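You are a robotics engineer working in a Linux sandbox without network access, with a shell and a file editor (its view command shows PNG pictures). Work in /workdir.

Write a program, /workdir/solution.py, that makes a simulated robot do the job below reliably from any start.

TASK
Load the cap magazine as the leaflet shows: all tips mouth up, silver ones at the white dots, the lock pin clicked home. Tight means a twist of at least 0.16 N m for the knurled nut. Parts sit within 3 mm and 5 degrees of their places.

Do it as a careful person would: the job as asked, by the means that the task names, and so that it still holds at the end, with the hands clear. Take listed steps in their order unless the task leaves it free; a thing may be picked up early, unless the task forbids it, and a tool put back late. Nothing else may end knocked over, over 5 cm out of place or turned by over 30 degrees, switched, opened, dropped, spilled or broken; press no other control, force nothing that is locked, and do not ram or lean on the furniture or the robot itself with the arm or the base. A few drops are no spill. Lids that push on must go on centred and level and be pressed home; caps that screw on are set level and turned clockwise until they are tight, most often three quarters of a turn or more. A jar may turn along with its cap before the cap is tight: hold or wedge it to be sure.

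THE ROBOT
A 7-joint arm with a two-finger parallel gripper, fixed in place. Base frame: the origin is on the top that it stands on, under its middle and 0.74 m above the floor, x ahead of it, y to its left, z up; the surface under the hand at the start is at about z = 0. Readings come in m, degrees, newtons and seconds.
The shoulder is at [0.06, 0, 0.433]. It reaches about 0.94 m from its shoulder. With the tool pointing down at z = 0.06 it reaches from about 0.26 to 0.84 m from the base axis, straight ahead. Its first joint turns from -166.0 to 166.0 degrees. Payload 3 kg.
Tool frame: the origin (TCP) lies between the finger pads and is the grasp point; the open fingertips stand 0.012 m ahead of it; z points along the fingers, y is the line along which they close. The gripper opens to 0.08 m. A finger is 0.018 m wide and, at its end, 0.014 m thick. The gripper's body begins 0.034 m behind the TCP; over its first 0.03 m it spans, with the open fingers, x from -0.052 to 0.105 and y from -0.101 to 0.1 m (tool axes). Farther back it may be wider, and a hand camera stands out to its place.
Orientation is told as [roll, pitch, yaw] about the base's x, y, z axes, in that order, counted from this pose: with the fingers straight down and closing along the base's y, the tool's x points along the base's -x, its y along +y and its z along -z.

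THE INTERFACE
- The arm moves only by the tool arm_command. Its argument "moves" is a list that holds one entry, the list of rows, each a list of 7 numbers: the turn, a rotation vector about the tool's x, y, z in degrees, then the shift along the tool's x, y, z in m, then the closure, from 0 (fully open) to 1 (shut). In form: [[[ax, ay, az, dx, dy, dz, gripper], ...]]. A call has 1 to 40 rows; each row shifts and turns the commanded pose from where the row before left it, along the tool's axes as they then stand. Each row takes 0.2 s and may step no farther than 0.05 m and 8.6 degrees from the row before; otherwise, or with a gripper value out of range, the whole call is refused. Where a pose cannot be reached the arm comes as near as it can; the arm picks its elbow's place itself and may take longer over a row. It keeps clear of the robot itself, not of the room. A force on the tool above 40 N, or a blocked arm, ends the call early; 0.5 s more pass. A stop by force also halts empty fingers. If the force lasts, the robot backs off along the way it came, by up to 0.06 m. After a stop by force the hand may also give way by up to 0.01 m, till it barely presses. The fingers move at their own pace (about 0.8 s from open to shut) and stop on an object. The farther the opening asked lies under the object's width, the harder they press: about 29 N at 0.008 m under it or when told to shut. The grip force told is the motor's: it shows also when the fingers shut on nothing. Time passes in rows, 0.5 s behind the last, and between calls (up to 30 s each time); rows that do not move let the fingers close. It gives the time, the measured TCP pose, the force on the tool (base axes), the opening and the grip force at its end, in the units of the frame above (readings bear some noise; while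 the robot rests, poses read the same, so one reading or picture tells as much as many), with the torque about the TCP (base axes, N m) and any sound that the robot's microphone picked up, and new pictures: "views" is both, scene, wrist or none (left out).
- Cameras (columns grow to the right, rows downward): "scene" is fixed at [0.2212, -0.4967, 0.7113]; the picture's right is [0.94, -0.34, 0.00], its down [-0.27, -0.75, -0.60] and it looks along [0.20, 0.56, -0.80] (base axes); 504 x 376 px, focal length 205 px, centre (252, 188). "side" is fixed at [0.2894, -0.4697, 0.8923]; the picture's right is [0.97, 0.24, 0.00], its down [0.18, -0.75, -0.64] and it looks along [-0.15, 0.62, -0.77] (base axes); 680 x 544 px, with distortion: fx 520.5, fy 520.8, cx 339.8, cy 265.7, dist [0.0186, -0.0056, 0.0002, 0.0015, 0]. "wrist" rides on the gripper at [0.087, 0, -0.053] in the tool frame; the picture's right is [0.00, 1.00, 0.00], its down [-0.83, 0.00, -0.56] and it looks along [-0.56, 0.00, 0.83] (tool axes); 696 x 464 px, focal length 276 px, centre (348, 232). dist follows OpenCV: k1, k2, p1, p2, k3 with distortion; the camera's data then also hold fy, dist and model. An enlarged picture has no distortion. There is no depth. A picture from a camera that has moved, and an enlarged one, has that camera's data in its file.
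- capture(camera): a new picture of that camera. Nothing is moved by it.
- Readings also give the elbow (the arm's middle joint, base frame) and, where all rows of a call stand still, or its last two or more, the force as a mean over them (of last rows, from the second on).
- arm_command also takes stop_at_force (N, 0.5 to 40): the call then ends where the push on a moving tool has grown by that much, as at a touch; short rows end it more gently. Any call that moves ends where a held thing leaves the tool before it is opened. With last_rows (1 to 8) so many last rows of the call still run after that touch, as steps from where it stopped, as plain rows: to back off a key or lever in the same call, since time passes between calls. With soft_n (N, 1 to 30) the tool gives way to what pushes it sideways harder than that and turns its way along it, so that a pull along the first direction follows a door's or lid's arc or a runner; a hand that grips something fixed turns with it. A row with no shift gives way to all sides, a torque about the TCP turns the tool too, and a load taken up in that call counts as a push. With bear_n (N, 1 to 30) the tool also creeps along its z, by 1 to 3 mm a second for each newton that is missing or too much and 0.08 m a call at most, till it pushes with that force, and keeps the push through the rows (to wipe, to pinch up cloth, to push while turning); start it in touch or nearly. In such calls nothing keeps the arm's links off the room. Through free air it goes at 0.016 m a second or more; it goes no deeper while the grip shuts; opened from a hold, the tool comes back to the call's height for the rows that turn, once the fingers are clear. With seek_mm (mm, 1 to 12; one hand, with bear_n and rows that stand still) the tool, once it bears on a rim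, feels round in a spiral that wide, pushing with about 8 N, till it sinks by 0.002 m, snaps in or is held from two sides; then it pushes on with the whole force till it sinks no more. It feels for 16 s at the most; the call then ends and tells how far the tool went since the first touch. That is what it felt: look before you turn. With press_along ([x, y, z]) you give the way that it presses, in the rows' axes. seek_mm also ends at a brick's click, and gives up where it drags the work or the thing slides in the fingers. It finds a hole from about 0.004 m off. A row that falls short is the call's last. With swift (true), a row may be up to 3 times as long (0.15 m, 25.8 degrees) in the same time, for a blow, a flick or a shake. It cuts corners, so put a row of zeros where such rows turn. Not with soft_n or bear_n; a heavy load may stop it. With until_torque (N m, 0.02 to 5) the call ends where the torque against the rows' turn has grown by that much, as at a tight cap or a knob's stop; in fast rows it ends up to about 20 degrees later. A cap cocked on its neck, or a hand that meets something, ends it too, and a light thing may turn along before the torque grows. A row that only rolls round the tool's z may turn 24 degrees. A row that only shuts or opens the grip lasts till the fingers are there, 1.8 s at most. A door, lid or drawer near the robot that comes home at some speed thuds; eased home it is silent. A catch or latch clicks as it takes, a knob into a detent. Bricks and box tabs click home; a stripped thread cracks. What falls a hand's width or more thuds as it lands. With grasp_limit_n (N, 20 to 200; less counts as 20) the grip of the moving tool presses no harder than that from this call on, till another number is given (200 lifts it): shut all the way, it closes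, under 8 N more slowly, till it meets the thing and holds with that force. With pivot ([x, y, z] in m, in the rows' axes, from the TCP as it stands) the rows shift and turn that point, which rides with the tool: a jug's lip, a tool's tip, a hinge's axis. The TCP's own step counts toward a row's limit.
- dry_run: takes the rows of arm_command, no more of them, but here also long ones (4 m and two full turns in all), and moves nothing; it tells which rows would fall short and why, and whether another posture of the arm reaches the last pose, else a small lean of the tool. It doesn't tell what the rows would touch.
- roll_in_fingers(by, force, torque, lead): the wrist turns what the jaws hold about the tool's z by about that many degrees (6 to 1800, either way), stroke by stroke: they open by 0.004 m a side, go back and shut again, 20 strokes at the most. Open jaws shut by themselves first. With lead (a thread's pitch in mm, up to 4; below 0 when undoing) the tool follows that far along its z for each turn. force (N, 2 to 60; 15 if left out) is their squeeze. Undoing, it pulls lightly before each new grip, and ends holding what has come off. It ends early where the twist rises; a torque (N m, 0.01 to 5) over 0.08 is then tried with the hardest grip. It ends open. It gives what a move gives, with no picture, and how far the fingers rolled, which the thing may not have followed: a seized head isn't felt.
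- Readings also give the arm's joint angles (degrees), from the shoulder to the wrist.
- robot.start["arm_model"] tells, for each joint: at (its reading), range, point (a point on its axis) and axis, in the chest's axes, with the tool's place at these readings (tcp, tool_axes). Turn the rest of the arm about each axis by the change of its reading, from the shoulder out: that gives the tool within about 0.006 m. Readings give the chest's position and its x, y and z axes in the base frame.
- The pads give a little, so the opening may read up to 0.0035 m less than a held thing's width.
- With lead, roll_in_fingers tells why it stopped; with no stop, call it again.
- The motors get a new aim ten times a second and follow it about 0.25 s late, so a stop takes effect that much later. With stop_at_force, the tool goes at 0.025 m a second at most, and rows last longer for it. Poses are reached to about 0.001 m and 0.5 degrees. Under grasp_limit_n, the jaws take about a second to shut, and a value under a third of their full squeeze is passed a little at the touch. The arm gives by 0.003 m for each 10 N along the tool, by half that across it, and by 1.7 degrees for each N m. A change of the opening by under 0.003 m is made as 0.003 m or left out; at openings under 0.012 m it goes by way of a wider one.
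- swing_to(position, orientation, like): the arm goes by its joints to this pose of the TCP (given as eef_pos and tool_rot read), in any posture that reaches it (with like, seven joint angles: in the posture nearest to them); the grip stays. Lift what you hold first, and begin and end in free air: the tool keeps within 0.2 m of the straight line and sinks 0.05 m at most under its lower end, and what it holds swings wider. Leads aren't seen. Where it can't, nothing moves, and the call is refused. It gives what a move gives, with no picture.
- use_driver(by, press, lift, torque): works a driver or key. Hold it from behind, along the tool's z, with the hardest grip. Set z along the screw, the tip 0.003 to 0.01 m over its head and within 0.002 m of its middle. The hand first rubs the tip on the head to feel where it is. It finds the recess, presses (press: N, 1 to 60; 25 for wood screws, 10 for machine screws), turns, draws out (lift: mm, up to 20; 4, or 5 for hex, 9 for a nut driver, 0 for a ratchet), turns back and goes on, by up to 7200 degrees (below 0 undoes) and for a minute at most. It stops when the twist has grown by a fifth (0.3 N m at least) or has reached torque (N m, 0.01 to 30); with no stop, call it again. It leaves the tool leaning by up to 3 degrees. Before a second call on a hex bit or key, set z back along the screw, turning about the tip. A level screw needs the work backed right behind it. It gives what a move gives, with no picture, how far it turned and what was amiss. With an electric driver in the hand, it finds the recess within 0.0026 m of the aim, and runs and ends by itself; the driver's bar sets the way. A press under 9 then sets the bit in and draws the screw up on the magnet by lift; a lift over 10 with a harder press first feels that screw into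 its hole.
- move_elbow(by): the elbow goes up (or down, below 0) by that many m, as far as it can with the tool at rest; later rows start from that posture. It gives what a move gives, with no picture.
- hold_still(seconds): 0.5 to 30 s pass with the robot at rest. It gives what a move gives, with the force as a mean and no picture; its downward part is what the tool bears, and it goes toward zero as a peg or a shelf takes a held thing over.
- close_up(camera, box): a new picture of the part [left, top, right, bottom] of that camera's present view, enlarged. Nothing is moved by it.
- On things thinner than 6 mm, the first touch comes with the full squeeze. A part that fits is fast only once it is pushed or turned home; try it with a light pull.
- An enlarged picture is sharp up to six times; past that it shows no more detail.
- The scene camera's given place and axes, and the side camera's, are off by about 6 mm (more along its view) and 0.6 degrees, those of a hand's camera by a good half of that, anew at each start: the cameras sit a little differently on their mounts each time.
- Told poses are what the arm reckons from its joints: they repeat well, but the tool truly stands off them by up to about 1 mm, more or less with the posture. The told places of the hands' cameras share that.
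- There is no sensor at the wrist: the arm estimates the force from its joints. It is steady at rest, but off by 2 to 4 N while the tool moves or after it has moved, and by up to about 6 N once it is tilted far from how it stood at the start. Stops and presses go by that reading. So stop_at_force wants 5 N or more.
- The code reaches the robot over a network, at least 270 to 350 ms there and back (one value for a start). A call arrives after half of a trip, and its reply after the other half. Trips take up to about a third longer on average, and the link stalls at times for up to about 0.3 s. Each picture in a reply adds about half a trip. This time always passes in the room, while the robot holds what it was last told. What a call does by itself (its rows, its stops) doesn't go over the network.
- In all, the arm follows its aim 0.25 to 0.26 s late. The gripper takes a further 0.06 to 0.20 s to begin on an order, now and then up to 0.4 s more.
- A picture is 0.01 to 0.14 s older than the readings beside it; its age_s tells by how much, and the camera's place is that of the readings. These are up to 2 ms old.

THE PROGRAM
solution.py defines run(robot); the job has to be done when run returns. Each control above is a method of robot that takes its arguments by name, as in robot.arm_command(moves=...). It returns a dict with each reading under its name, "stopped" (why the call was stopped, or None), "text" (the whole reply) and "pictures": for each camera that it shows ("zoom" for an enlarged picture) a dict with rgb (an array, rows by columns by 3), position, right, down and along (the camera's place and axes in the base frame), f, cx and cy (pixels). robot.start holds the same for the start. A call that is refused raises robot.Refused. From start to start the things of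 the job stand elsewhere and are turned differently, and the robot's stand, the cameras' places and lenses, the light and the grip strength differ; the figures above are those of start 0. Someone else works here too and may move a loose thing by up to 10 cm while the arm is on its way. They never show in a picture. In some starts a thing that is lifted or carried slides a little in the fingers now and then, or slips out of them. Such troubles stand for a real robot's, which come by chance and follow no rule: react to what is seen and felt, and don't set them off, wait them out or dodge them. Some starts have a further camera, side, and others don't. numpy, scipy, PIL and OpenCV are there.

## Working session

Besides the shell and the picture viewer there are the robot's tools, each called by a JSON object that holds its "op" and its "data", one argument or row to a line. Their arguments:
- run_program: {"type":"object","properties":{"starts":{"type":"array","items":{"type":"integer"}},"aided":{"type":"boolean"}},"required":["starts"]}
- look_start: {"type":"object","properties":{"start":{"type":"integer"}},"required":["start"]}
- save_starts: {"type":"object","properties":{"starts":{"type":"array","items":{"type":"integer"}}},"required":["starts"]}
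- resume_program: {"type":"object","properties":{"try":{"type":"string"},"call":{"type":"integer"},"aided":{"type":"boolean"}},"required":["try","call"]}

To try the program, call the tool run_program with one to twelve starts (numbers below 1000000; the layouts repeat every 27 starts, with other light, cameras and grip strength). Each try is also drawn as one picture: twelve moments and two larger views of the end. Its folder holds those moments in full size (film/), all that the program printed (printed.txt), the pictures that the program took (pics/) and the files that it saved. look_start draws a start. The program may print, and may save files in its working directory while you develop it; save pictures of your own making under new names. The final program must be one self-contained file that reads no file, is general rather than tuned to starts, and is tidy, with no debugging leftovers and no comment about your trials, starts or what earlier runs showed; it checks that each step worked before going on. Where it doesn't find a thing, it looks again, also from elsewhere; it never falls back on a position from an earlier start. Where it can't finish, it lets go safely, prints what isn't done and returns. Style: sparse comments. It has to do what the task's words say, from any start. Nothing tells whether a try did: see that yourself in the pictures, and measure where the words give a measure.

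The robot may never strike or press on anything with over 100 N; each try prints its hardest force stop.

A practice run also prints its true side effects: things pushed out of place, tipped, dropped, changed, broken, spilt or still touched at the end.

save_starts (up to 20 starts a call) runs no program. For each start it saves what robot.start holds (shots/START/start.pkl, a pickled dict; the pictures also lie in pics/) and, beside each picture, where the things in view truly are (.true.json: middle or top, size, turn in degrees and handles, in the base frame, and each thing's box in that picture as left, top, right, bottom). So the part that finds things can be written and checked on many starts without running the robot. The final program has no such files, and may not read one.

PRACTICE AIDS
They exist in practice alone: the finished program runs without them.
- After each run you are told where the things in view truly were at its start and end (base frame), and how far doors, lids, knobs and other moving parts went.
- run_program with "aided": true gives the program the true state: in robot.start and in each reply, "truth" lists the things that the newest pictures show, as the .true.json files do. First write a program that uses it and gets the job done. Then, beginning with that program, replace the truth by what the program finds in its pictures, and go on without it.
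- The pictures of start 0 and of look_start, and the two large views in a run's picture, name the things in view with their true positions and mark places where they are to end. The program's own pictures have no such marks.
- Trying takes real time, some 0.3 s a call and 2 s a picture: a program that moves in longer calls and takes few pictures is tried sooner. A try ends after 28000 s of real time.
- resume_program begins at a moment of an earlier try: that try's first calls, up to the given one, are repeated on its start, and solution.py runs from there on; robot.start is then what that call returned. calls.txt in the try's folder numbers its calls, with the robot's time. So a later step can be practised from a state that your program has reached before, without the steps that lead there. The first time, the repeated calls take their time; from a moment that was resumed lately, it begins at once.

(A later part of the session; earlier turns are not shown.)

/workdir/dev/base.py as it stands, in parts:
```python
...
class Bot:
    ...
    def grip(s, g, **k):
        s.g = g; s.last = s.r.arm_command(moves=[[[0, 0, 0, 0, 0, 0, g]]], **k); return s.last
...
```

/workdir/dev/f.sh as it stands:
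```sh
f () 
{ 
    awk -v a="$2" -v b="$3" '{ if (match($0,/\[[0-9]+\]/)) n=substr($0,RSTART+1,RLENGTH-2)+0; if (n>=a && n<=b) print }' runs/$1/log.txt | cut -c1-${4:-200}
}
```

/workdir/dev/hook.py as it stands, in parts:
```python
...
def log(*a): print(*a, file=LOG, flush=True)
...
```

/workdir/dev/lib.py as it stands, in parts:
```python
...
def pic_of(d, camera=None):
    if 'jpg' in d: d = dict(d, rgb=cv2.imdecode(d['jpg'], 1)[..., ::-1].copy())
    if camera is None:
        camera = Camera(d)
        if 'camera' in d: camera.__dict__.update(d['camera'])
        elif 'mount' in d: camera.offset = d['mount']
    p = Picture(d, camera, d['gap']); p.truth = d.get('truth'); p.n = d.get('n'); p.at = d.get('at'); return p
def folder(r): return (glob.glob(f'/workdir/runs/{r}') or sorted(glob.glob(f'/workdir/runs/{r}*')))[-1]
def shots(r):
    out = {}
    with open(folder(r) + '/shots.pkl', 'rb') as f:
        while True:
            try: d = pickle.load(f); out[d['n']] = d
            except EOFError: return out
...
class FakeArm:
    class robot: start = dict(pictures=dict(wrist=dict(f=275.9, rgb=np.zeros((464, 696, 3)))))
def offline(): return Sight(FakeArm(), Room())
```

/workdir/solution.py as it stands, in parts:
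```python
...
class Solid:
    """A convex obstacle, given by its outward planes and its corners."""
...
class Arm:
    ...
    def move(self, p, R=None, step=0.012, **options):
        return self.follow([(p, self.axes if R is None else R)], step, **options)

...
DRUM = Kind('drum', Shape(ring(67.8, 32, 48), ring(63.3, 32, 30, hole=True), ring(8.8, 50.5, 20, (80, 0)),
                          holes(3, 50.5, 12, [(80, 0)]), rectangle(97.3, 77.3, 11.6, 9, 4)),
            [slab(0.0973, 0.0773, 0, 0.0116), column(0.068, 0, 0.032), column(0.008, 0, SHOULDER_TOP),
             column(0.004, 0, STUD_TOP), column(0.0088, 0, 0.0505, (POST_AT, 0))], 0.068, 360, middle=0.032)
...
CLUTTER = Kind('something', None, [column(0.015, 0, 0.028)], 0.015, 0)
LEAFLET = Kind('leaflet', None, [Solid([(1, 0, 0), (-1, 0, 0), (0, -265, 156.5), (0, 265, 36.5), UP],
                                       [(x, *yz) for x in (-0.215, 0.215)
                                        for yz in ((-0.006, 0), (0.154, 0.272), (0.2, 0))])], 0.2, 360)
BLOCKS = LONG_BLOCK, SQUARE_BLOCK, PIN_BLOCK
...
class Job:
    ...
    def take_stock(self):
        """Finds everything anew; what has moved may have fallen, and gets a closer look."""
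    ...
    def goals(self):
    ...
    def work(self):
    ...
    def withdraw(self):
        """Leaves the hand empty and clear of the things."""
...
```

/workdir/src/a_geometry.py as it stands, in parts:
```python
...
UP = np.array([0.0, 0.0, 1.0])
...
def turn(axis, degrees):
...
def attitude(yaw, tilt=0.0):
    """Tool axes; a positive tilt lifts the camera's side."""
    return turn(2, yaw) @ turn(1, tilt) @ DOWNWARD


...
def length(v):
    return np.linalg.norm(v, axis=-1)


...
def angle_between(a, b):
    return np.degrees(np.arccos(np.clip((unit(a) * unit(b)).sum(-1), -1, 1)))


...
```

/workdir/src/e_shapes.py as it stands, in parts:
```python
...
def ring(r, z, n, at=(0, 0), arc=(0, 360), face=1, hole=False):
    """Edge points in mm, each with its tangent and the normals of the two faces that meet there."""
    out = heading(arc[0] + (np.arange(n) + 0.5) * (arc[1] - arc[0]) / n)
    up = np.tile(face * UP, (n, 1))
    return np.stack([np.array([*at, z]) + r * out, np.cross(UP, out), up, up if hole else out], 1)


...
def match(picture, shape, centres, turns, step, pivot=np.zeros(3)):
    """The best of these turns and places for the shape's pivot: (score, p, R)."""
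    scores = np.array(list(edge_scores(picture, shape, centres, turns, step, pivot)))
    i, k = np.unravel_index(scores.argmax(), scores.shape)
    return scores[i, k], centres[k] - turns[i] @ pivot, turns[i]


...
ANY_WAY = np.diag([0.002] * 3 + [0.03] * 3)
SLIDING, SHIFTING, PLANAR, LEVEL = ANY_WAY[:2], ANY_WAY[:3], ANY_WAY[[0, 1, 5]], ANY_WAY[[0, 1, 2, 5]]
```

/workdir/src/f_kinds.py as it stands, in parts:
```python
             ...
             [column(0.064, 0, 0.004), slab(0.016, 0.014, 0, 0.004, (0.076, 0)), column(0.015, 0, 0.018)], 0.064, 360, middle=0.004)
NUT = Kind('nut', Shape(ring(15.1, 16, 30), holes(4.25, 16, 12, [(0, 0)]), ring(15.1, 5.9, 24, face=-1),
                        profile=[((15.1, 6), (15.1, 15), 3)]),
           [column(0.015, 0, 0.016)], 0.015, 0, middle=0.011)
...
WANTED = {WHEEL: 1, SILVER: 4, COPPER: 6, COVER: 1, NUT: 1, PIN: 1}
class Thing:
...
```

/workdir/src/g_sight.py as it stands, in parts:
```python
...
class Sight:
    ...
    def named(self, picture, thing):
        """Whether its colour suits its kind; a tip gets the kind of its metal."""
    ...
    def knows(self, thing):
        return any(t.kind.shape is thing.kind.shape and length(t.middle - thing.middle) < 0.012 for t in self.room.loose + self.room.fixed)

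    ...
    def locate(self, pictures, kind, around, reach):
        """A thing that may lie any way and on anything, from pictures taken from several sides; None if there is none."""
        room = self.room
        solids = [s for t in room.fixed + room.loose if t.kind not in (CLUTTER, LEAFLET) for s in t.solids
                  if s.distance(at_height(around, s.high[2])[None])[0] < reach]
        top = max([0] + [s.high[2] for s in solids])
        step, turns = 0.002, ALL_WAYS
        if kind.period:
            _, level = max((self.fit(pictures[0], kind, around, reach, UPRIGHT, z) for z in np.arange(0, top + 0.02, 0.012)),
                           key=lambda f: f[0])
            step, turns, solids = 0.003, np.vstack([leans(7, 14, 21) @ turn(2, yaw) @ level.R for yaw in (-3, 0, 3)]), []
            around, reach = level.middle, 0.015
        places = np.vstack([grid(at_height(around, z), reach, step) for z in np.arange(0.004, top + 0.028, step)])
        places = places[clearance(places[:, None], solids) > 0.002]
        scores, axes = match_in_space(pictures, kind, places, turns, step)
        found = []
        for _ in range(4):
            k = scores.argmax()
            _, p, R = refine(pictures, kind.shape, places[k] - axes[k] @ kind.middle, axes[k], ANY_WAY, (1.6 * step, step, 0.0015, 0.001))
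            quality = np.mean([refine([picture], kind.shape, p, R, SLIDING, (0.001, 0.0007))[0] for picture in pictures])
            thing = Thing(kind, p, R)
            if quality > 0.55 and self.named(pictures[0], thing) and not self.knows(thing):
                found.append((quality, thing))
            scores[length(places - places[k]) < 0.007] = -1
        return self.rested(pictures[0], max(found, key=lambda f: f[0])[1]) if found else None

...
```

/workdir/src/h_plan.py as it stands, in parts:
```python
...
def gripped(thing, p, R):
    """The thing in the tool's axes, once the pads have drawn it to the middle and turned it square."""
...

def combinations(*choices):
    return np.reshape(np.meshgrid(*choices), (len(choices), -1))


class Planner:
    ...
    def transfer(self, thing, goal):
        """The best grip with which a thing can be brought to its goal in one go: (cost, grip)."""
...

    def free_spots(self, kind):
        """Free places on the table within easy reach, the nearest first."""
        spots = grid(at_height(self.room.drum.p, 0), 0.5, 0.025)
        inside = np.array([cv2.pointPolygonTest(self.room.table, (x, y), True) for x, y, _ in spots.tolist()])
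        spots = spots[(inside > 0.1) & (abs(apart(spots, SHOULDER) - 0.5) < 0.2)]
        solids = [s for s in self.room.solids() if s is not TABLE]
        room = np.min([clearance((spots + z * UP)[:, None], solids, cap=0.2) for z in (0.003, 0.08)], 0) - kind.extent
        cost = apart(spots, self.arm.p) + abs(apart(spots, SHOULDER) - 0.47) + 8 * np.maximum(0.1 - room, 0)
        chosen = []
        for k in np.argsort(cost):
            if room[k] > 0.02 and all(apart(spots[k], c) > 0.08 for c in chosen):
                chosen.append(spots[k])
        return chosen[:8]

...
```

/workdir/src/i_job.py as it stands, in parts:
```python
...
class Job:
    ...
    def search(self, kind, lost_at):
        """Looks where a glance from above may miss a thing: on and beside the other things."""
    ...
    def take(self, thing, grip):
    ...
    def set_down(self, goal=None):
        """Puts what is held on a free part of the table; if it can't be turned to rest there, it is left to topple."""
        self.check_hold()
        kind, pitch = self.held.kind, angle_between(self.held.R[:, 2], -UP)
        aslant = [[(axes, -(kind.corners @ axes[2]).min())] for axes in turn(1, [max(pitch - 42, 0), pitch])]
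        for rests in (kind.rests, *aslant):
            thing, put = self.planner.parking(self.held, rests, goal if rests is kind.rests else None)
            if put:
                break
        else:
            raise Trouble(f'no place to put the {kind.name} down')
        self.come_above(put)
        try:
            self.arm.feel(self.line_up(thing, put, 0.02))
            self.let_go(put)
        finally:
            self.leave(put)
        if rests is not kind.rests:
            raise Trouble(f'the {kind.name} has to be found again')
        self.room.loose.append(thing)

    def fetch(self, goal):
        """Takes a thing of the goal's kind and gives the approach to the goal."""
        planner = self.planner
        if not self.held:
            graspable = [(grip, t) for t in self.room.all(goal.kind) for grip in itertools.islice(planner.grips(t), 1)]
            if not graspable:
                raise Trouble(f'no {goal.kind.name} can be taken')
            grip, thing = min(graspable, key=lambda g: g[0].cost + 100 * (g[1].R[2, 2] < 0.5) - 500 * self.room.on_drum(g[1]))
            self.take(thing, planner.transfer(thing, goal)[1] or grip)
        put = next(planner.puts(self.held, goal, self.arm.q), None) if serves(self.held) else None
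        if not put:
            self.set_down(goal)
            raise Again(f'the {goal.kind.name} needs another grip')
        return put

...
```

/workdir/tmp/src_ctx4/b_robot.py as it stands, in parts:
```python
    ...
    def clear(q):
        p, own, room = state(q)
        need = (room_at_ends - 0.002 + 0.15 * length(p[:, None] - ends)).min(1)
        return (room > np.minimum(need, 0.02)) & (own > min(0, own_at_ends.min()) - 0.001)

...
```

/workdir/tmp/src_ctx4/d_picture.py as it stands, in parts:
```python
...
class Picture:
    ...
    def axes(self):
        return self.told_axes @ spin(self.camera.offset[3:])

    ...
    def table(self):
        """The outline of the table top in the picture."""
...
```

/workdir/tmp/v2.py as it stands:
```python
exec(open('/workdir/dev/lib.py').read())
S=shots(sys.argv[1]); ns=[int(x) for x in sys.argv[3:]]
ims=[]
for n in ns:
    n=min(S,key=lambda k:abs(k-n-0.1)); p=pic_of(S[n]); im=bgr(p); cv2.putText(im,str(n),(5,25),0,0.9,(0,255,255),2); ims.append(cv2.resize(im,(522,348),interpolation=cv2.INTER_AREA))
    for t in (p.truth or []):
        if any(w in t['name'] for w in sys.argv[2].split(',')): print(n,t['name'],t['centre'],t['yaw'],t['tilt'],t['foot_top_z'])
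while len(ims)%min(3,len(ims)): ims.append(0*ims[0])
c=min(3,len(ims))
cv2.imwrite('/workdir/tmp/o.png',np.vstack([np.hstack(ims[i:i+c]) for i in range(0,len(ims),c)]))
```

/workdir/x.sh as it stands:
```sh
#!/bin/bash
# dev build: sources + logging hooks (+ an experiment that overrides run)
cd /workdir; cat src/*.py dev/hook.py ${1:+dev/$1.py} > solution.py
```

```bash
cd /workdir; python3 - <<'E'
p='src/f_kinds.py'; s=open(p).read()
s=s.replace("""ring(15.1, 5.9, 24, face=-1),
                        profile=[((15.1, 6), (15.1, 15), 3)]),""","""ring(15.1, 5.9, 24, face=-1),
                        ring(8.9, 0, 16, face=-1, hole=True), profile=[((15.1, 6), (15.1, 15), 3)]),""")
open(p,'w').write(s)
p='src/g_sight.py'; s=open(p).read()
old=s[s.index("            _, p, R = refine(pictures, kind.shape, places[k]"):s.index("            scores[length(places - places[k])")]
new='''            for start in axes[k] @ turn(1, [0] if kind.period else [0, 180]):
                _, p, R = refine(pictures, kind.shape, places[k] - start @ kind.middle, start, ANY_WAY, (1.6 * step, step, 0.0015, 0.001))
                quality = np.mean([refine([picture], kind.shape, p, R, SLIDING, (0.001, 0.0007))[0] for picture in pictures])
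                thing = Thing(kind, p, R)
                if quality > 0.55 and self.named(pictures[0], thing) and not self.knows(thing):
                    found.append((quality, thing))
'''
s=s.replace(old,new); open(p,'w').write(s)
E
cat > tmp/loc.py <<'E'
exec(open('/workdir/dev/lib.py').read())
import re
run=sys.argv[1]; S=shots(run); L=open(folder(run)+'/log.txt').read().split('\n')
KN={k.name:k for k in WANTED}
Q=[]; _r=refine
def refine(*a):
    r=_r(*a); Q.append(r); return r
todo=[m for l in L for m in [re.match(r'locate\[(\d+)\] \S+ \S+\s+([a-z ]+) \[(.*)\] ([\d.]+)',l)] if m]
for m in todo[int(sys.argv[2])::int(sys.argv[3])]:
    n=int(m[1]); ns=[k for k in S if k<=n][-3:]; pics=[pic_of(S[k]) for k in ns]
    s=offline(); Q.clear(); kind=KN[m[2]]
    t=s.locate(pics,kind,np.array(eval(m[3]))/1000,float(m[4]))
    tr=[(x['centre'],x['tilt']) for x in pics[0].truth if 'nut' in x['name']]
    print(n,tr,None if not t else ((t.p*1000).round(1),round(angle_between(t.R[:,2],UP))),[(round(np.mean([q[0] for q in Q[i+1:i+4]]),2),round(angle_between(Q[i][2][:,2],UP)),round(1000*min((Q[i][1]+kind.corners@Q[i][2].T)[:,2]),1)) for i in (0,4)])
E
(python3 tmp/loc.py 036_start13 0 2 > tmp/a.txt &  python3 tmp/loc.py 036_start13 1 2 > tmp/b.txt; wait); sort -n tmp/a.txt tmp/b.txt | sed 's/np.float64//g'
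```

```text
549 [([0.383, 0.114, 0.008], 180)] (array([383.7, 113.4,  16.9]), 176) [((0.71), 176, (-0.1)), ((0.63), 3, (-5.8))]
638 [([0.54, -0.071, 0.008], 180)] (array([540. , -70.4,  15.5]), 179) [((0.65), 179, (-0.7)), ((0.63), 5, (-7.4))]
725 [([0.534, -0.072, 0.008], 180)] (array([535. , -72. ,  15.9]), 178) [((0.68), 178, (-0.5)), ((0.61), 1, (-6.2))]
814 [([0.534, -0.069, 0.008], 180)] (array([534.1, -68.4,  15.6]), 178) [((0.69), 178, (-0.9)), ((0.65), 5, (-7.5))]
902 [([0.541, -0.072, 0.008], 180)] (array([540.6, -72.4,  15.7]), 178) [((0.65), 178, (-0.9)), ((0.62), 3, (-6.3))]
993 [([0.542, -0.07, 0.008], 180)] (array([541.8, -69.5,  15.6]), 178) [((0.63), 5, (-7.4)), ((0.68), 178, (-0.9))]
1081 [([0.534, -0.072, 0.008], 180)] (array([534.2, -72.3,  15.9]), 178) [((0.62), 178, (-0.6)), ((0.61), 2, (-6.5))]
1173 [([0.533, -0.074, 0.008], 180)] (array([533.4, -73.9,  15.7]), 179) [((0.7), 179, (-0.6)), ((0.65), 4, (-7.3))]
1255 [([0.533, -0.07, 0.008], 180)] (array([533. , -69.8,  15.8]), 178) [((0.67), 178, (-0.6)), ((0.64), 4, (-7.2))]
1347 [([0.544, -0.068, 0.008], 180)] (array([544.4, -68.2,  15.7]), 178) [((0.69), 178, (-0.8)), ((0.66), 5, (-7.4))]
1412 [([0.544, -0.069, 0.008], 180)] (array([544.8, -69. ,  15.6]), 179) [((0.69), 179, (-0.6)), ((0.62), 2, (-6.4))]
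1484 [([0.604, -0.031, 0.008], 0)] (array([604.4, -30.7,   0. ]), 0) [((0.69), 1, (-0.7)), ((0.49), 178, (4.6))]
1554 [([0.545, -0.069, 0.008], 0)] (array([546.2, -68.8,   0. ]), 0) [((0.71), 4, (-1.5)), ((0.54), 175, (3.9))]
1624 [([0.542, -0.068, 0.008], 0)] (array([542.4, -67.9,   0. ]), 0) [((0.75), 4, (-1.6)), ((0.52), 175, (3.8))]
1695 [([0.545, -0.069, 0.008], 0)] (array([545.6, -68.6,   0. ]), 0) [((0.7), 5, (-1.9)), ((0.54), 176, (4.1))]
1763 [([0.547, -0.068, 0.008], 0)] (array([547.5, -67.8,   0. ]), 0) [((0.72), 3, (-1.3)), ((0.51), 176, (4.4))]
1834 [([0.546, -0.069, 0.008], 0)] (array([546.9, -68.9,   0. ]), 0) [((0.74), 5, (-1.5)), ((0.52), 176, (4.3))]
1901 [([0.546, -0.068, 0.008], 0)] (array([546.9, -67.7,   0. ]), 0) [((0.72), 4, (-1.2)), ((0.51), 176, (4.1))]
1967 [([0.544, -0.068, 0.008], 0)] (array([544.5, -67.8,   0. ]), 0) [((0.76), 5, (-1.6)), ((0.55), 176, (4.3))]
2054 [([0.525, -0.034, 0.015], 90)] None [((0.27), 141, (-1.1)), ((0.27), 38, (-6.4))]
2066 [([0.525, -0.034, 0.015], 90)] (array([520.6, -40. ,  14.1]), 91) [((0.6), 91, (-1.2)), ((0.51), 90, (-0.9))]
2166 [([0.532, -0.072, 0.015], 90)] (array([524.9, -72. ,  14.5]), 90) [((0.65), 90, (-0.5)), ((0.51), 90, (-0.7))]
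2267 [([0.534, -0.075, 0.015], 90)] (array([526.3, -74.8,  14.5]), 89) [((0.63), 89, (-0.5)), ((0.53), 90, (-0.7))]
2353 [([0.524, -0.071, 0.008], 180)] (array([524.7, -70.4,  15.8]), 179) [((0.66), 179, (-0.5)), ((0.6), 3, (-6.7))]
2418 [([0.538, -0.072, 0.008], 180)] (array([538.1, -72.1,  16.2]), 179) [((0.63), 4, (-7.1)), ((0.64), 179, (-0.0))]
```

```bash
cd /workdir; python3 - <<'E'
p='src/g_sight.py'; s=open(p).read()
s=s.replace("""                thing = Thing(kind, p, R)
                if quality > 0.55 and self.named(pictures[0], thing) and not self.knows(thing):""","""                thing, lowest = Thing(kind, p, R), p[2] + (kind.corners @ R[2]).min()
                if quality > 0.55 and lowest > -0.004 and self.named(pictures[0], thing) and not self.knows(thing):""")
open(p,'w').write(s)
p='src/h_plan.py'; s=open(p).read()
s=s.replace('''def combinations(''','''def least_pitch(held):
    """How near to upright the hand can turn a held thing close over the table."""
    return angle_between(attitude(0, np.arange(-30, 49, 6)) @ held.R[:, 2], UP).min()


def combinations(''')
s=s.replace('''    def free_spots(''','''    def righting(self, thing):
        """A grip with which a thing can be laid from its head onto its side, or stood upright; None if there is no good one."""
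        wanted = max(angle_between(thing.R[:, 2], UP) - 72, 18)
        grips = itertools.takewhile(lambda grip: grip.cost < 220, self.grips(thing))
        return next((grip for grip in grips if least_pitch(gripped(thing, grip.p, grip.R)) < wanted), None)

    def free_spots(''')
open(p,'w').write(s)
p='src/i_job.py'; s=open(p).read()
s=s.replace("self.take(thing, planner.transfer(thing, goal)[1] or grip)","self.take(thing, planner.transfer(thing, goal)[1] or planner.righting(thing) or grip)")
s=s.replace("""        kind, pitch = self.held.kind, angle_between(self.held.R[:, 2], -UP)
        aslant = [[(axes, -(kind.corners @ axes[2]).min())] for axes in turn(1, [max(pitch - 42, 0), pitch])]
""","""        kind, least = self.held.kind, least_pitch(self.held)
        pitches = least, least + 8, angle_between(self.held.R[:, 2], -UP)
        aslant = [[(axes, -(kind.corners @ axes[2]).min())] for axes in turn(1, pitches)]
""")
open(p,'w').write(s)
E
head -30 dev/s1.py; ls runs/036_start13
```

```text
def run(robot):
    job = Job(robot)
    try:
        job.look_round(); job.calibrate(); log('mount', job.sight.mount * [1000, 1000, 1000, 57.3, 57.3, 57.3], 'drum', mm(job.room.drum.p), job.room.drum.yaw)
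        job.survey()
    except Trouble as e: print('trouble', e)
    pickle.dump(dict(drum=(job.room.drum.p, job.room.drum.R), wall=job.room.furniture[-1].__dict__, things=[(t.kind.name, t.p, t.R) for t in job.room.fixed + job.room.loose], mount=job.sight.mount), open('room.pkl', 'wb'))
    print('missing', [k.name for k in job.room.missing()], len(job.room.loose), 'real', round(time.time() - T0))
calls.txt
film
film.png
log.txt
pics
printed.txt
room.pkl
shots.pkl
solution.py
```

```bash
cd /workdir; cat > dev/mkr.py <<'E'
# python3 dev/mkr.py RUN DONE [extra.py] -> solution.py that resumes the job with DONE goals fitted
import sys,pickle,base64,os
run,done=sys.argv[1],int(sys.argv[2])
import glob
d=open(glob.glob(f'/workdir/runs/{run}')[0]+'/room.pkl','rb').read()
extra=open('/workdir/dev/'+sys.argv[3]+'.py').read() if len(sys.argv)>3 else 'def before(job): pass\n'
open('/workdir/dev/r.py','w').write(f'''
import base64
D = pickle.loads(base64.b64decode({base64.b64encode(d)!r}))
{extra}
def run(robot):
    robot.start['pictures'] = robot.capture(camera='wrist')['pictures']
    job = Job(robot); room = job.room; job.arm.n = 0
    K = {{k.name: k for k in (DRUM, LEAFLET, CLUTTER, *BLOCKS, *WANTED)}}
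    things = [Thing(K[n], p, R) for n, p, R in D['things']]
    room.drum = things[0]; room.fixed = [t for t in things if t.kind in (DRUM, LEAFLET)]
    wall = Solid.__new__(Solid); wall.__dict__.update(D['wall']); room.furniture.append(wall); room.table = D['table']
    job.sight.camera.offset = D['mount']
    room.fixed += job.goals()[:{done}]
    room.loose = [t for t in things if t.kind in BLOCKS]
    job.surveyed = 1
    job.arm.closure = 1 - job.arm.gap / 0.08
    job.arm.move(job.arm.aim + 0.05 * UP)
    before(job)
    job.look_round = job.calibrate = lambda: None
    survey = job.survey
    def first(): job.survey = survey; job.take_stock()
    job.survey = first
    try: job.work()
    except Trouble as e: print('Stopped', e)
    job.withdraw(); log('END real', round(time.time() - T0))
''')
os.system('/workdir/x.sh r')
E
python3 dev/mkr.py 036_start13 12; sed -n 517,520p runs/036_start13/calls.txt
```

```text
517 792.1 s arm_command
518 793.5 s hold_still
519 794.9 s hold_still
520 797.0 s swing_to
```

{"op": "resume_program", "data": {
  "try": "036_start13",
  "call": 519,
  "aided": true
}}

```text
start 13: the program ran to its end; ended at 1601 s after 401 calls; force stops 0; side effects: none; picture: runs/041_start13/film.png
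truly, at the start (base frame, m): pocket wheel middle [0.254, 0.361, 0.013], turned -5.0 degrees; copper tip middle [0.032, 0.316, 0.012], turned -32.0 degrees; copper tip middle [0.212, 0.534, 0.012], turned -63.0 degrees; copper tip middle [0.306, 0.477, 0.016], turned -105.0 degrees; copper tip middle [0.238, 0.6, 0.012], turned -40.0 degrees; copper tip middle [0.345, 0.466, 0.016], turned -105.0 degrees; copper tip middle [0.355, 0.505, 0.016], turned -105.0 degrees; silver tip middle [0.24, -0.1, 0.016], turned -90.0 degrees; silver tip middle [0.187, -0.212, 0.012], turned 74.0 degrees; silver tip middle [0.423, -0.027, 0.012], turned 28.0 degrees; drum cover middle [0.229, 0.014, 0.009], turned -166.0 degrees; knurled nut middle [0.388, 0.174, 0.008], turned 91.0 degrees; lock pin middle [0.376, -0.075, 0.008], turned 174.0 degrees; leaflet middle [0.546, 0.28, 0.133], turned -99.0 degrees; copper tip block middle [0.311, 0.496, 0.008], turned -105.0 degrees
truly, at the end (base frame, m): pocket wheel middle [0.275, 0.2, 0.039], turned -90.0 degrees; copper tip middle [0.261, 0.155, 0.038], turned -162.0 degrees; copper tip middle [0.313, 0.172, 0.038], turned 48.0 degrees; copper tip middle [0.323, 0.199, 0.038], turned 174.0 degrees; copper tip middle [0.237, 0.172, 0.038], turned -81.0 degrees; copper tip middle [0.261, 0.244, 0.038], turned -75.0 degrees; copper tip middle [0.238, 0.228, 0.038], turned 176.0 degrees; silver tip middle [0.229, 0.2, 0.038], turned 90.0 degrees; silver tip middle [0.313, 0.227, 0.038], turned -69.0 degrees; silver tip middle [0.29, 0.244, 0.038], turned -155.0 degrees; silver tip middle [0.29, 0.155, 0.038], turned -153.0 degrees; drum cover middle [0.275, 0.186, 0.06], turned -90.0 degrees; knurled nut middle [0.275, 0.2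, 0.077], turned -21.0 degrees; lock pin middle [0.275, 0.12, 0.054], turned -10.0 degrees; pin block middle [0.36, 0.03, 0.011], turned -90.0 degrees; coated tip block middle [0.26, -0.12, 0.008], turned -90.0 degrees
```

```bash
cd /workdir; python3 dev/sum.py 041; grep "^  -> nut \[\|come\[\|^  -> NOTHING\|^holds\|^roll\|^  -> [0-9-]" runs/041_start13/log.txt | cut -c1-110; echo; . dev/f.sh; f 036_start0 795 900 260 | grep -v "^  fit\|^scan\|^identify"
```

```text
== 041_start13 layout 13 END real 674
    | missing ['nut'] loose 5 offset [ 0.48 -1.95  2.2  -0.08  0.16 -0.06] at [86.8, 0.0, -53.4]
   87 nut | set_down[105] t970.1 real399 nut[275.5, 200.1, 69.0]
   87 nut | TROUBLE in set_down[124]: the nut has to be found again
   179 nut | set_down[195] t1109.6 real466 nut[275.5, 200.1, 69.0]
   179 nut | TROUBLE in set_down[211]: the nut has to be found again
  -> NOTHING q [0.45 0.43 0.45 0.47 0.12 0.14 0.09 0.09 0.28 0.19 0.44 0.21 0.27 0.31 0.5  0.21]
  -> nut [380.7, 218.7, 16.0] axis [ 0.   -0.01 -1.  ] q [0.38 0.41 0.6  0.64 0.6  0.65 0.32 0.36 0.32 0.32 0.
  come[88] to [380.7, 218.7, 15.6] yaw-20 tilt-0 cost37 way [0.0, 0.0, 35.0] q [ 36.  28.  -1. 152.  -0.  -0. 
  come[107] to [525.3, -75.2, 21.2] yaw-160 tilt48 cost39 way [0.0, 0.0, 35.0] q [-11.  31.  -3. 139. 139.  41
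  -> nut [547.9, -61.5, 15.7] axis [ 0.02  0.04 -1.  ] q [0.28 0.38 0.23 0.4  0.13 0.23 0.61 0.66 0.64 0.65 0.
  come[180] to [549.4, -62.3, 16.8] yaw-210 tilt-29 cost97 way [0.0, 0.0, 35.0] q [ -20.   42.    9.  114.    
  come[197] to [525.6, -75.3, 19.4] yaw-160 tilt48 cost45 way [0.0, 0.0, 35.0] q [-11.  32.  -3. 139. 139.  41
  -> nut [507.4, -79.7, 0.0] axis [-0.  0.  1.] q [0.42 0.55 0.37 0.49 0.32 0.24 0.28 0.54 0.25 0.2  0.27 0.37
  come[245] to [507.4, -79.7, 17.8] yaw-80 tilt0 cost14 way [0.0, 0.0, 35.0] q [-10.  31.   0. 141.  -0.   7. 
  come[262] to [275.5, 199.8, 87.2] yaw-100 tilt-1 cost23 way [0.0, 0.0, 20.0] q [ 80.  16. -20. 164.  70.   5
  -> 0.007162481371770127 q0.71
  come[287] to [275.5, 200.1, 88.5] yaw-100 tilt0 cost19 way [0.0, 0.0, 20.0] q [ 86.  13. -26. 166.  67.   6.
  -> 0.007151983756114644 q0.74
roll[302] t1267.1 real541 
  -> 0.005225577249017135 q0.78
roll[312] t1329.9 real564 
  -> 0.003073608859030838 q0.74
roll[320] t1380.1 real584 
  -> 0.0011699749922442215 q0.80
roll[328] t1429.8 real603 
  -> 5.368080421896959e-05 q0.73
roll[341] t1482.0 real625 
  -> 0.00021743786308561774 q0.74
holds_twist[354] t1526.1 real640
  come[362] to [392.3, -76.2, 15.2] yaw-6 tilt46 cost34 way [0.0, 0.0, 35.0] q [-22.  37.  10. 129. -12.  61. 
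  come[375] to [282.9, 119.0, 71.0] yaw-190 tilt-43 cost24 way [0.0, 0.0, 35.0] q [ -17.   18.   31.  155.   1

  hold[807] pin moved [-2.9, -0.6, 4.2] turned [  0.  -12.7  -0. ] now [2.8, -0.6, 16.1] q0.32/0.75 gap 14.3
  come[807] to [285.9, 119.2, 76.6] yaw-180 tilt-50 cost26 way [0.0, 0.0, 35.0] q [  -9.   21.   25.  149.    6.   60. -167.]
drift[811] t1344.2 real640 cover[275.4, 199.8, 51.0]
  -> [-0.1, 0.1, -0.2] q0.65
  hold[815] pin moved [-2.1, -0.4, 1.0] turned [-0.  -5.6  0. ] now [0.8, -1.0, 17.1] q0.65/0.69 gap 14.3
sink[822] t1357.5 real649 [286.4, 119.2, 85.0]   0.003
  -> True
  [825] t1363.8 [290.9, 119.1, 77.6] F [-2.4, 0.8, 3.9] gap 14.4 stopped in row 7: FORCE; 
  TROUBLE in install[828]: the pin has not clicked home
install[828] t1370.0 real659 pin[275.5, 119.8, 55.0]
  come[828] to [286.9, 118.8, 76.8] yaw-180 tilt-44 cost13 way [0.0, 0.0, 35.0] q [   1.   16.   18.  152.   10.   55. -170.]
drift[831] t1373.0 real660 cover[275.4, 199.8, 51.0]
  -> [-0.3, 0.2, -0.3] q0.63
  hold[835] pin moved [-0.2, -0.0, 1.5] turned [ 0.   1.5 -0. ] now [0.6, -1.0, 18.7] q0.63/0.64 gap 14.4
  [844] t1389.3 [282.8, 119.0, 97.5] F [-2.6, 1.5, 5.0] gap 14.4 stopped in row 6: FORCE; 
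  [845] t1391.0 [282.9, 119.0, 97.5] F [-2.6, 2.1, 5.5] gap 14.4 stopped in row 4: FORCE; 
sink[845] t1391.0 real671 [287.3, 119.0, 85.6]   0.003
  [846] t1392.2 [283.1, 119.0, 97.5] F [-2.2, 0.4, 5.5] gap 14.4 stopped in row 2: FORCE; 
  [848] t1409.4 [282.8, 120.2, 82.9] F [-4.3, 1.3, 7.5] gap 14.4 the tool went since the first touch: [-0.0005, 0.0011, -0.0145] | stopped in row 3: it sank and bears again, or is held from two sides; the commanded pose is now the measured one
  -> True
  [851] t1414.4 [284.6, 120.1, 82.5] F [-2.8, 1.4, 10.0] gap 14.4 stopped in row 7: FORCE; 
  TROUBLE in install[854]: the pin has not clicked home
install[854] t1420.9 real696 pin[275.5, 119.8, 55.0]
  come[854] to [288.4, 118.8, 77.5] yaw-180 tilt-46 cost13 way [0.0, 0.0, 35.0] q [   1.   17.   17.  151.   10.   57. -170.]
drift[857] t1423.7 real698 cover[275.4, 199.8, 51.0]
  -> [-0.9, -0.0, -0.3] q0.63
  hold[861] pin moved [-5.9, 0.5, -5.3] turned [ -0.  -25.9   0. ] now [-5.3, -0.5, 13.3] q0.00/0.65 gap 14.6
  TROUBLE in install[862]: the pin has slid in the fingers
install[862] t1430.4 real702 pin[275.5, 119.8, 55.0]
  come[862] to [285.0, 119.3, 74.8] yaw-180 tilt-20 cost24 way [0.0, 0.0, 35.0] q [  29.    5.   -2.  168.   21.   26. -173.]
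drift[865] t1434.0 real703 cover[275.4, 199.8, 51.0]
  -> [-0.8, 0.0, -0.3] q0.69
  hold[869] pin moved [0.1, 0.2, -0.2] turned [-0.  -0.5 -0. ] now [-5.2, -0.2, 13.1] q0.64/0.65 gap 14.6
sink[874] t1447.1 real712 [283.9, 119.6, 82.4]   0.003
  [875] t1448.5 [285.5, 119.1, 89.0] F [-4.3, -0.2, 3.0] gap 14.6 stopped in row 3: FORCE; 
  [876] t1449.8 [285.5, 119.2, 89.1] F [-3.3, 0.3, 2.0] gap 14.6 stopped in row 2: FORCE; 
  [878] t1459.4 [282.1, 118.8, 77.8] F [-3.0, 0.7, 6.2] gap 14.7 the tool went since the first touch: [-0.0035, -0.0004, -0.0113] | stopped in row 3: it sank and bears again, or is held from two sides; the commanded pose is now the measured one
  -> True
  [881] t1465.2 [281.6, 119.2, 72.3] F [-2.2, 0.2, 4.9] gap 14.7 heard: snap | stopped in row 7: FORCE; 
let_go[882] t1466.2 real723 
seated[884] t1469.6 real725 pin[274.6, 119.8, 54.7]
  -> [274.8, 120.0, 54.7] yaw-90.0 q0.86
withdraw[886] t1472.0 real726
END real 727
```

```bash
cd /workdir; cat > tmp/trk.py <<'E'
exec(open('/workdir/dev/lib.py').read())
S=shots(sys.argv[1]); last=None
for n,s in S.items():
    k=[(tuple(t['centre']),t['yaw'],t['tilt']) for t in s['truth'] or [] if t['name']==sys.argv[2]]
    if k and k!=last: print(n,*k,end='; '); last=k
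print()
E
python3 tmp/trk.py 036_start0 "pin block"; python3 tmp/trk.py 036_start0 "lock pin"; echo; python3 tmp/trk.py 036_start7 "pocket wheel"; grep -n "^straighten\|^inspect" runs/036_start7/log.txt; python3 dev/sum.py 036_start0 036_start7 036_start8 | cut -c1-150
```

```text
12 ((0.369, 0.01, 0.011), -75.0, 0); 807 ((0.363, 0.002, 0.011), -76.0, 0); 
4 ((0.375, 0.044, 0.008), 65.0, 90); 807 ((0.375, 0.039, 0.072), 41.0, 89); 812 ((0.284, 0.12, 0.123), 45.0, 12); 815 ((0.284, 0.12, 0.088), 45.0, 12); 832 ((0.283, 0.119, 0.124), 45.0, 2); 835 ((0.283, 0.119, 0.089), 45.0, 2); 858 ((0.275, 0.119, 0.134), 48.0, 29); 861 ((0.274, 0.119, 0.099), 48.0, 29); 866 ((0.279, 0.12, 0.126), 44.0, 3); 869 ((0.279, 0.12, 0.091), 44.0, 3); 885 ((0.275, 0.12, 0.054), 44.0, 1); 

4 ((0.411, 0.338, 0.013), -165.0, 0); 70 ((0.41, 0.337, 0.078), -165.0, 0); 74 ((0.478, 0.088, 0.137), -135.0, 0); 77 ((0.478, 0.087, 0.101), -135.0, 0); 89 ((0.478, 0.088, 0.039), -135.0, 0); 125 ((0.477, 0.088, 0.039), -135.0, 0); 198 ((0.478, 0.088, 0.039), -135.0, 0); 233 ((0.477, 0.088, 0.039), -135.0, 0); 304 ((0.478, 0.088, 0.039), -135.0, 0); 337 ((0.478, 0.089, 0.039), -135.0, 0); 365 ((0.477, 0.088, 0.039), -133.0, 0); 445 ((0.477, 0.088, 0.039), -132.0, 0); 
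287:straighten[446] t645.4 real332 copper tip[436.8, 64.8, 26.0]
297:inspect[467] t675.3 real345
== 036_start0 layout 0 END real 727
   58 wheel | posture is [  48.    34.3   11.4  147.6 -103.2    6.7 -119.1]
   100 silver tip | posture is [  28.9   27.6   -8.8  149.7 -125.3   -5.1   36.5]
   135 silver tip | TROUBLE in take[142]: the silver tip is no longer where it was
   245 silver tip | posture is [-43.5  29.8  -1.6 164.2 -63.6  25.8  21.4]
   300 silver tip | set_down[316] t450.8 real229 silver tip[228.4, 200.2, 26.0]
   300 silver tip | TROUBLE in install[329]: the silver tip needs another grip
   329 silver tip | posture is [  34.1   27.7    0.2  152.  -127.3    0.2  -38.6]
   501 copper tip | posture is [  51.9   28.6   13.3  148.1  123.1   -7.5 -119.7]
   543 copper tip | posture is [  85.1   26.4  -18.5  158.7  115.3    8.4 -187.1]
   619 cover | posture is [ 42.3  35.9 -16.9 158.2 142.8  16.3  24.4]
   671 nut | posture is [  7.   22.1  16.4 159.2 -84.9   5.5 -62.6]
   711 pin | posture is [  12.6   18.4   12.3  161.4  -79.3    3.9 -116.5]
   711 pin | [786] t1305.2 [275.8, 199.1, 88.0] F [-4.0, -0.8, 2.3] gap 28.7 stopped in row 9: the torque grew by the amount asked; the commanded pose
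   711 pin | hold[807] pin moved [-2.9, -0.6, 4.2] turned [  0.  -12.7  -0. ] now [2.8, -0.6, 16.1] q0.32/0.75 gap 14.3
   711 pin | hold[815] pin moved [-2.1, -0.4, 1.0] turned [-0.  -5.6  0. ] now [0.8, -1.0, 17.1] q0.65/0.69 gap 14.3
   711 pin | TROUBLE in install[828]: the pin has not clicked home
   828 pin | [848] t1409.4 [282.8, 120.2, 82.9] seek  [-0.0005, 0.0011, -0.0145] | st
   828 pin | TROUBLE in install[854]: the pin has not clicked home
   854 pin | hold[861] pin moved [-5.9, 0.5, -5.3] turned [ -0.  -25.9   0. ] now [-5.3, -0.5, 13.3] q0.00/0.65 gap 14.6
   854 pin | TROUBLE in install[862]: the pin has slid in the fingers
   862 pin | [878] t1459.4 [282.1, 118.8, 77.8] seek  [-0.0035, -0.0004, -0.0113] | s
== 036_start7 layout 7 END real 544
   560 pin | [624] t1045.7 [477.7, 88.2, 89.7] F [0.1, -0.1, 1.1] gap 29.0 stopped in row 2: the torque grew by the amount asked; the commanded pose i
   560 pin | [661] t1106.2 [427.4, 25.0, 74.1] seek  [0.0023, -0.0026, -0.0148] | st
== 036_start8 layout 8 END real 682
   54 wheel | posture is [ 41.2  16.5   8.4 169.3  24.7  -6.2 -10.9]
   92 silver tip | posture is [  27.7   27.5   -8.3  150.  -123.5   -5.1   34.3]
   160 silver tip | posture is [ 54.3  25.3   5.1 156.5  57.1  -2.8  71.7]
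   193 silver tip | posture is [  37.9   28.2   -2.1  150.7 -132.4   -1.4    8.5]
   311 copper tip | posture is [ 49.1  25.2  12.6 161.3  46.   -8.6  44.9]
   379 copper tip | posture is [  28.    26.7    0.   152.8 -133.7   -2.1   11.5]
   416 copper tip | TROUBLE in take[424]: the copper tip is no longer where it was
   466 copper tip | set_down[481] t680.4 real336 copper tip[260.9, 155.5, 26.0]
   466 copper tip | TROUBLE in install[494]: the copper tip needs another grip
   494 copper tip | TROUBLE in install[534]: the copper tip is not seen in its place
   568 cover | posture is [  25.3   27.8   -1.9  151.7 -132.4   -0.8  -13.9]
   568 cover | posture is [  24.    27.8   -1.1  152.  -131.6   -0.6  -15.5]
   568 cover | posture is [  24.5   27.8   -1.2  151.6 -133.3   -0.8  -13.4]
   568 cover | posture is [ -34.4   35.9   16.1  160.1 -147.3   17.7  -62.6]
   703 nut | posture is [ 15.2  21.2   9.7 159.2 -85.    3.5 -90.8]
   738 pin | posture is [  10.8   18.6   14.   161.2  -81.3    4.4 -124.7]
   738 pin | [789] t1211.5 [275.1, 200.5, 89.8] F [-0.5, 0.1, -2.6] gap 29.7 stopped in row 21: the torque grew by the amount asked; the commanded pos
   738 pin | set_down[810] t1243.1 real622 pin[275.2, 120.3, 55.0]
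   738 pin | TROUBLE in install[831]: the pin needs another grip
   831 pin | TROUBLE in take[838]: the pin has shifted
```

```bash
cd /workdir; . dev/f.sh; f 036_start0 788 807 220 | grep -v "^scan\|^identify"; python3 tmp/v2.py 036_start0 "lock pin" 796 807 815 835 861 869
```

```text
take[788] t1308.3 real627 pin[374.6, 44.1, 8.0] 
  come[789] to [359.1, 54.7, 15.9] yaw-230 tilt28 cost209 way [0.0, 0.0, 35.0] q [  12.   24.    1.  155. -115.   28.   -2.]
  fit[794] pin pitch90 q0.78 [374.9, 44.3, 8.0] yaw154.9 tint [-0.66  2.05 -0.66] | lock pin d9.2 yaw65.0 tilt90 z-0.004
  hold[807] pin moved [-2.9, -0.6, 4.2] turned [  0.  -12.7  -0. ] now [2.8, -0.6, 16.1] q0.32/0.75 gap 14.3
  come[807] to [285.9, 119.2, 76.6] yaw-180 tilt-50 cost26 way [0.0, 0.0, 35.0] q [  -9.   21.   25.  149.    6.   60. -167.]
794 lock pin [0.375, 0.044, 0.008] 65.0 90 [-0.004, 0.019]
807 lock pin [0.375, 0.039, 0.072] 41.0 89 [0.061, 0.084]
815 lock pin [0.284, 0.12, 0.088] 45.0 12 [0.067, 0.11]
835 lock pin [0.283, 0.119, 0.089] 45.0 2 [0.069, 0.109]
861 lock pin [0.274, 0.119, 0.099] 48.0 29 [0.076, 0.121]
869 lock pin [0.279, 0.12, 0.091] 44.0 3 [0.071, 0.112]
```

View /workdir/tmp/o.png

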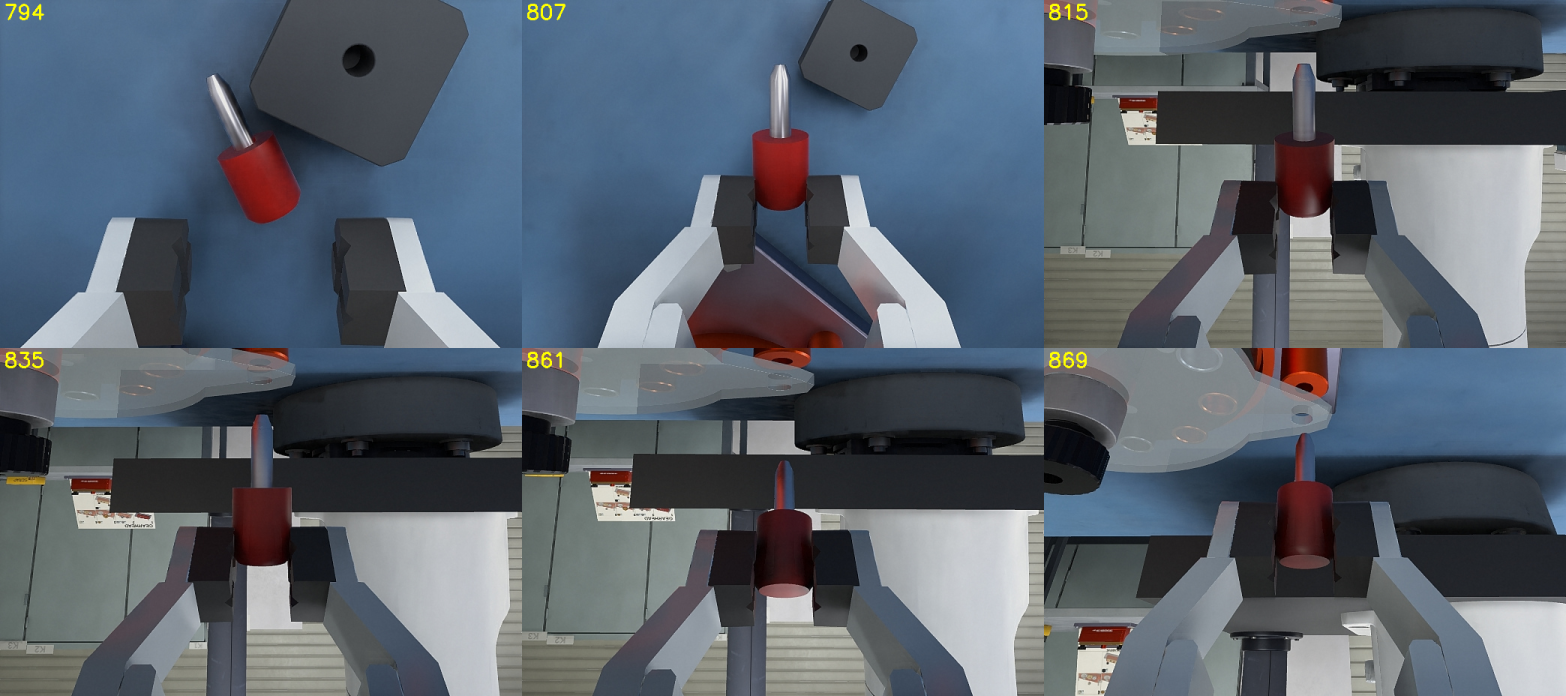

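```bash
cd /workdir; python3 - <<'E'
import glob,re
for d in sorted(glob.glob('runs/03[0-6]*')+glob.glob('runs/02[6-9]*')):
    try: L=open(d+'/log.txt').read().split('\n')
    except: continue
    o=[];on=False
    for l in L:
        if l.startswith('take[') and ' pin[' in l: on=True; o.append('TAKE')
        if not on: continue
        if l.startswith('  come') and o[-1]=='TAKE': o.append(re.search(r'tilt\S+ cost\S+',l)[0])
        m=re.match(r'  hold\[\d+\] pin moved (\[.*?\]) turned \[(.*?)\]',l)
        if m: v=eval(m[1]); o.append(f"{sum(x*x for x in v)**.5:.1f}/{float(m[2].split()[1]):.0f}")
        if 'NOT MADE' in l: o.append('??')
        if 'first touch' in l: o.append('seek%.1f'%(1000*sum(x*x for x in eval(re.search(r'touch: (\[.*?\])',l)[1])[:2])**.5))
        if 'heard: snap' in l: o.append('SNAP')
        if 'TROUBLE in install' in l: o.append('!'+l.split(': ')[1][4:22])
    if o: print(d[5:],*o)
E
```

```text
026_start3 TAKE tilt-15 cost39 6.2/20 3.6/0 seek2.3 !pin is not seen in !in can be taken !in can be taken !in can be taken !in can be taken !in can be taken !in can be taken
027_start3 TAKE tilt46 cost37 0.4/-0 0.7/1 SNAP
030_start15 TAKE tilt46 cost31 0.4/-1 0.3/1 SNAP
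030_start23 TAKE tilt46 cost46 0.5/-3 0.2/1 0.3/-1 !pin needs another  TAKE tilt46 cost38 0.3/-0 0.1/0 SNAP
031_start1 TAKE tilt0 cost20 0.1/0 0.0/-0 0.0/-0 !pin needs another  TAKE tilt46 cost43 0.8/-2 0.2/1 SNAP
031_start11 TAKE tilt36 cost102 0.2/-0 0.2/1 SNAP
033_start2 TAKE tilt15 cost148 0.1/0 0.1/0 0.4/0 !pin needs another  TAKE tilt46 cost46 0.5/-0 0.1/0 SNAP
033_start24 TAKE tilt0 cost108 0.7/-0 0.1/0 1.0/-1 !pin needs another  TAKE tilt46 cost52 1.1/-2 !arm was stopped on TAKE tilt46 cost34 0.9/-3 0.8/2 SNAP
033_start5 TAKE tilt46 cost41 0.9/1 0.1/-1 SNAP
033_start6 TAKE tilt36 cost122 4.5/-7 0.4/1 seek2.2 !pin does not go in 0.5/1 seek2.9 !pin does not go in 2.4/13 !pin has slid in th 0.2/-0 0.2/0 !pin needs another  TAKE tilt46 cost42 0.8/-1 0.1/-0 seek1.7 SNAP
033_start9 TAKE tilt36 cost138 1.2/0 0.1/0 SNAP
036_start0 TAKE tilt28 cost209 5.1/-13 2.4/-6 !pin has not clicke 1.5/2 seek1.2 !pin has not clicke 7.9/-26 !pin has slid in th 0.3/-0 seek3.5 SNAP
036_start10 TAKE tilt0 cost118 0.3/0 0.0/0 0.8/0 !pin needs another  TAKE tilt46 cost47 0.6/-1 0.5/0 SNAP
036_start12 TAKE tilt0 cost34 0.4/-1 0.1/-0 0.1/0 !pin needs another  TAKE tilt46 cost50 0.9/0 0.2/-0 SNAP
036_start14 TAKE tilt0 cost96 0.5/-0 0.1/0 0.1/0 !pin needs another  TAKE tilt46 cost39 0.5/-1 0.1/0 SNAP
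036_start4 TAKE tilt0 cost14 0.4/-1 0.0/-0 0.1/0 !pin needs another  TAKE tilt46 cost46 1.0/-0 0.5/1 SNAP
036_start7 TAKE tilt36 cost80 0.9/0 0.1/0 seek3.5 SNAP
036_start8 TAKE tilt15 cost134 0.5/-0 0.0/-0 0.4/0 !pin needs another  TAKE tilt46 cost46 !pin has shifted TAKE tilt46 cost36 0.2/-1 0.3/-0 SNAP
```

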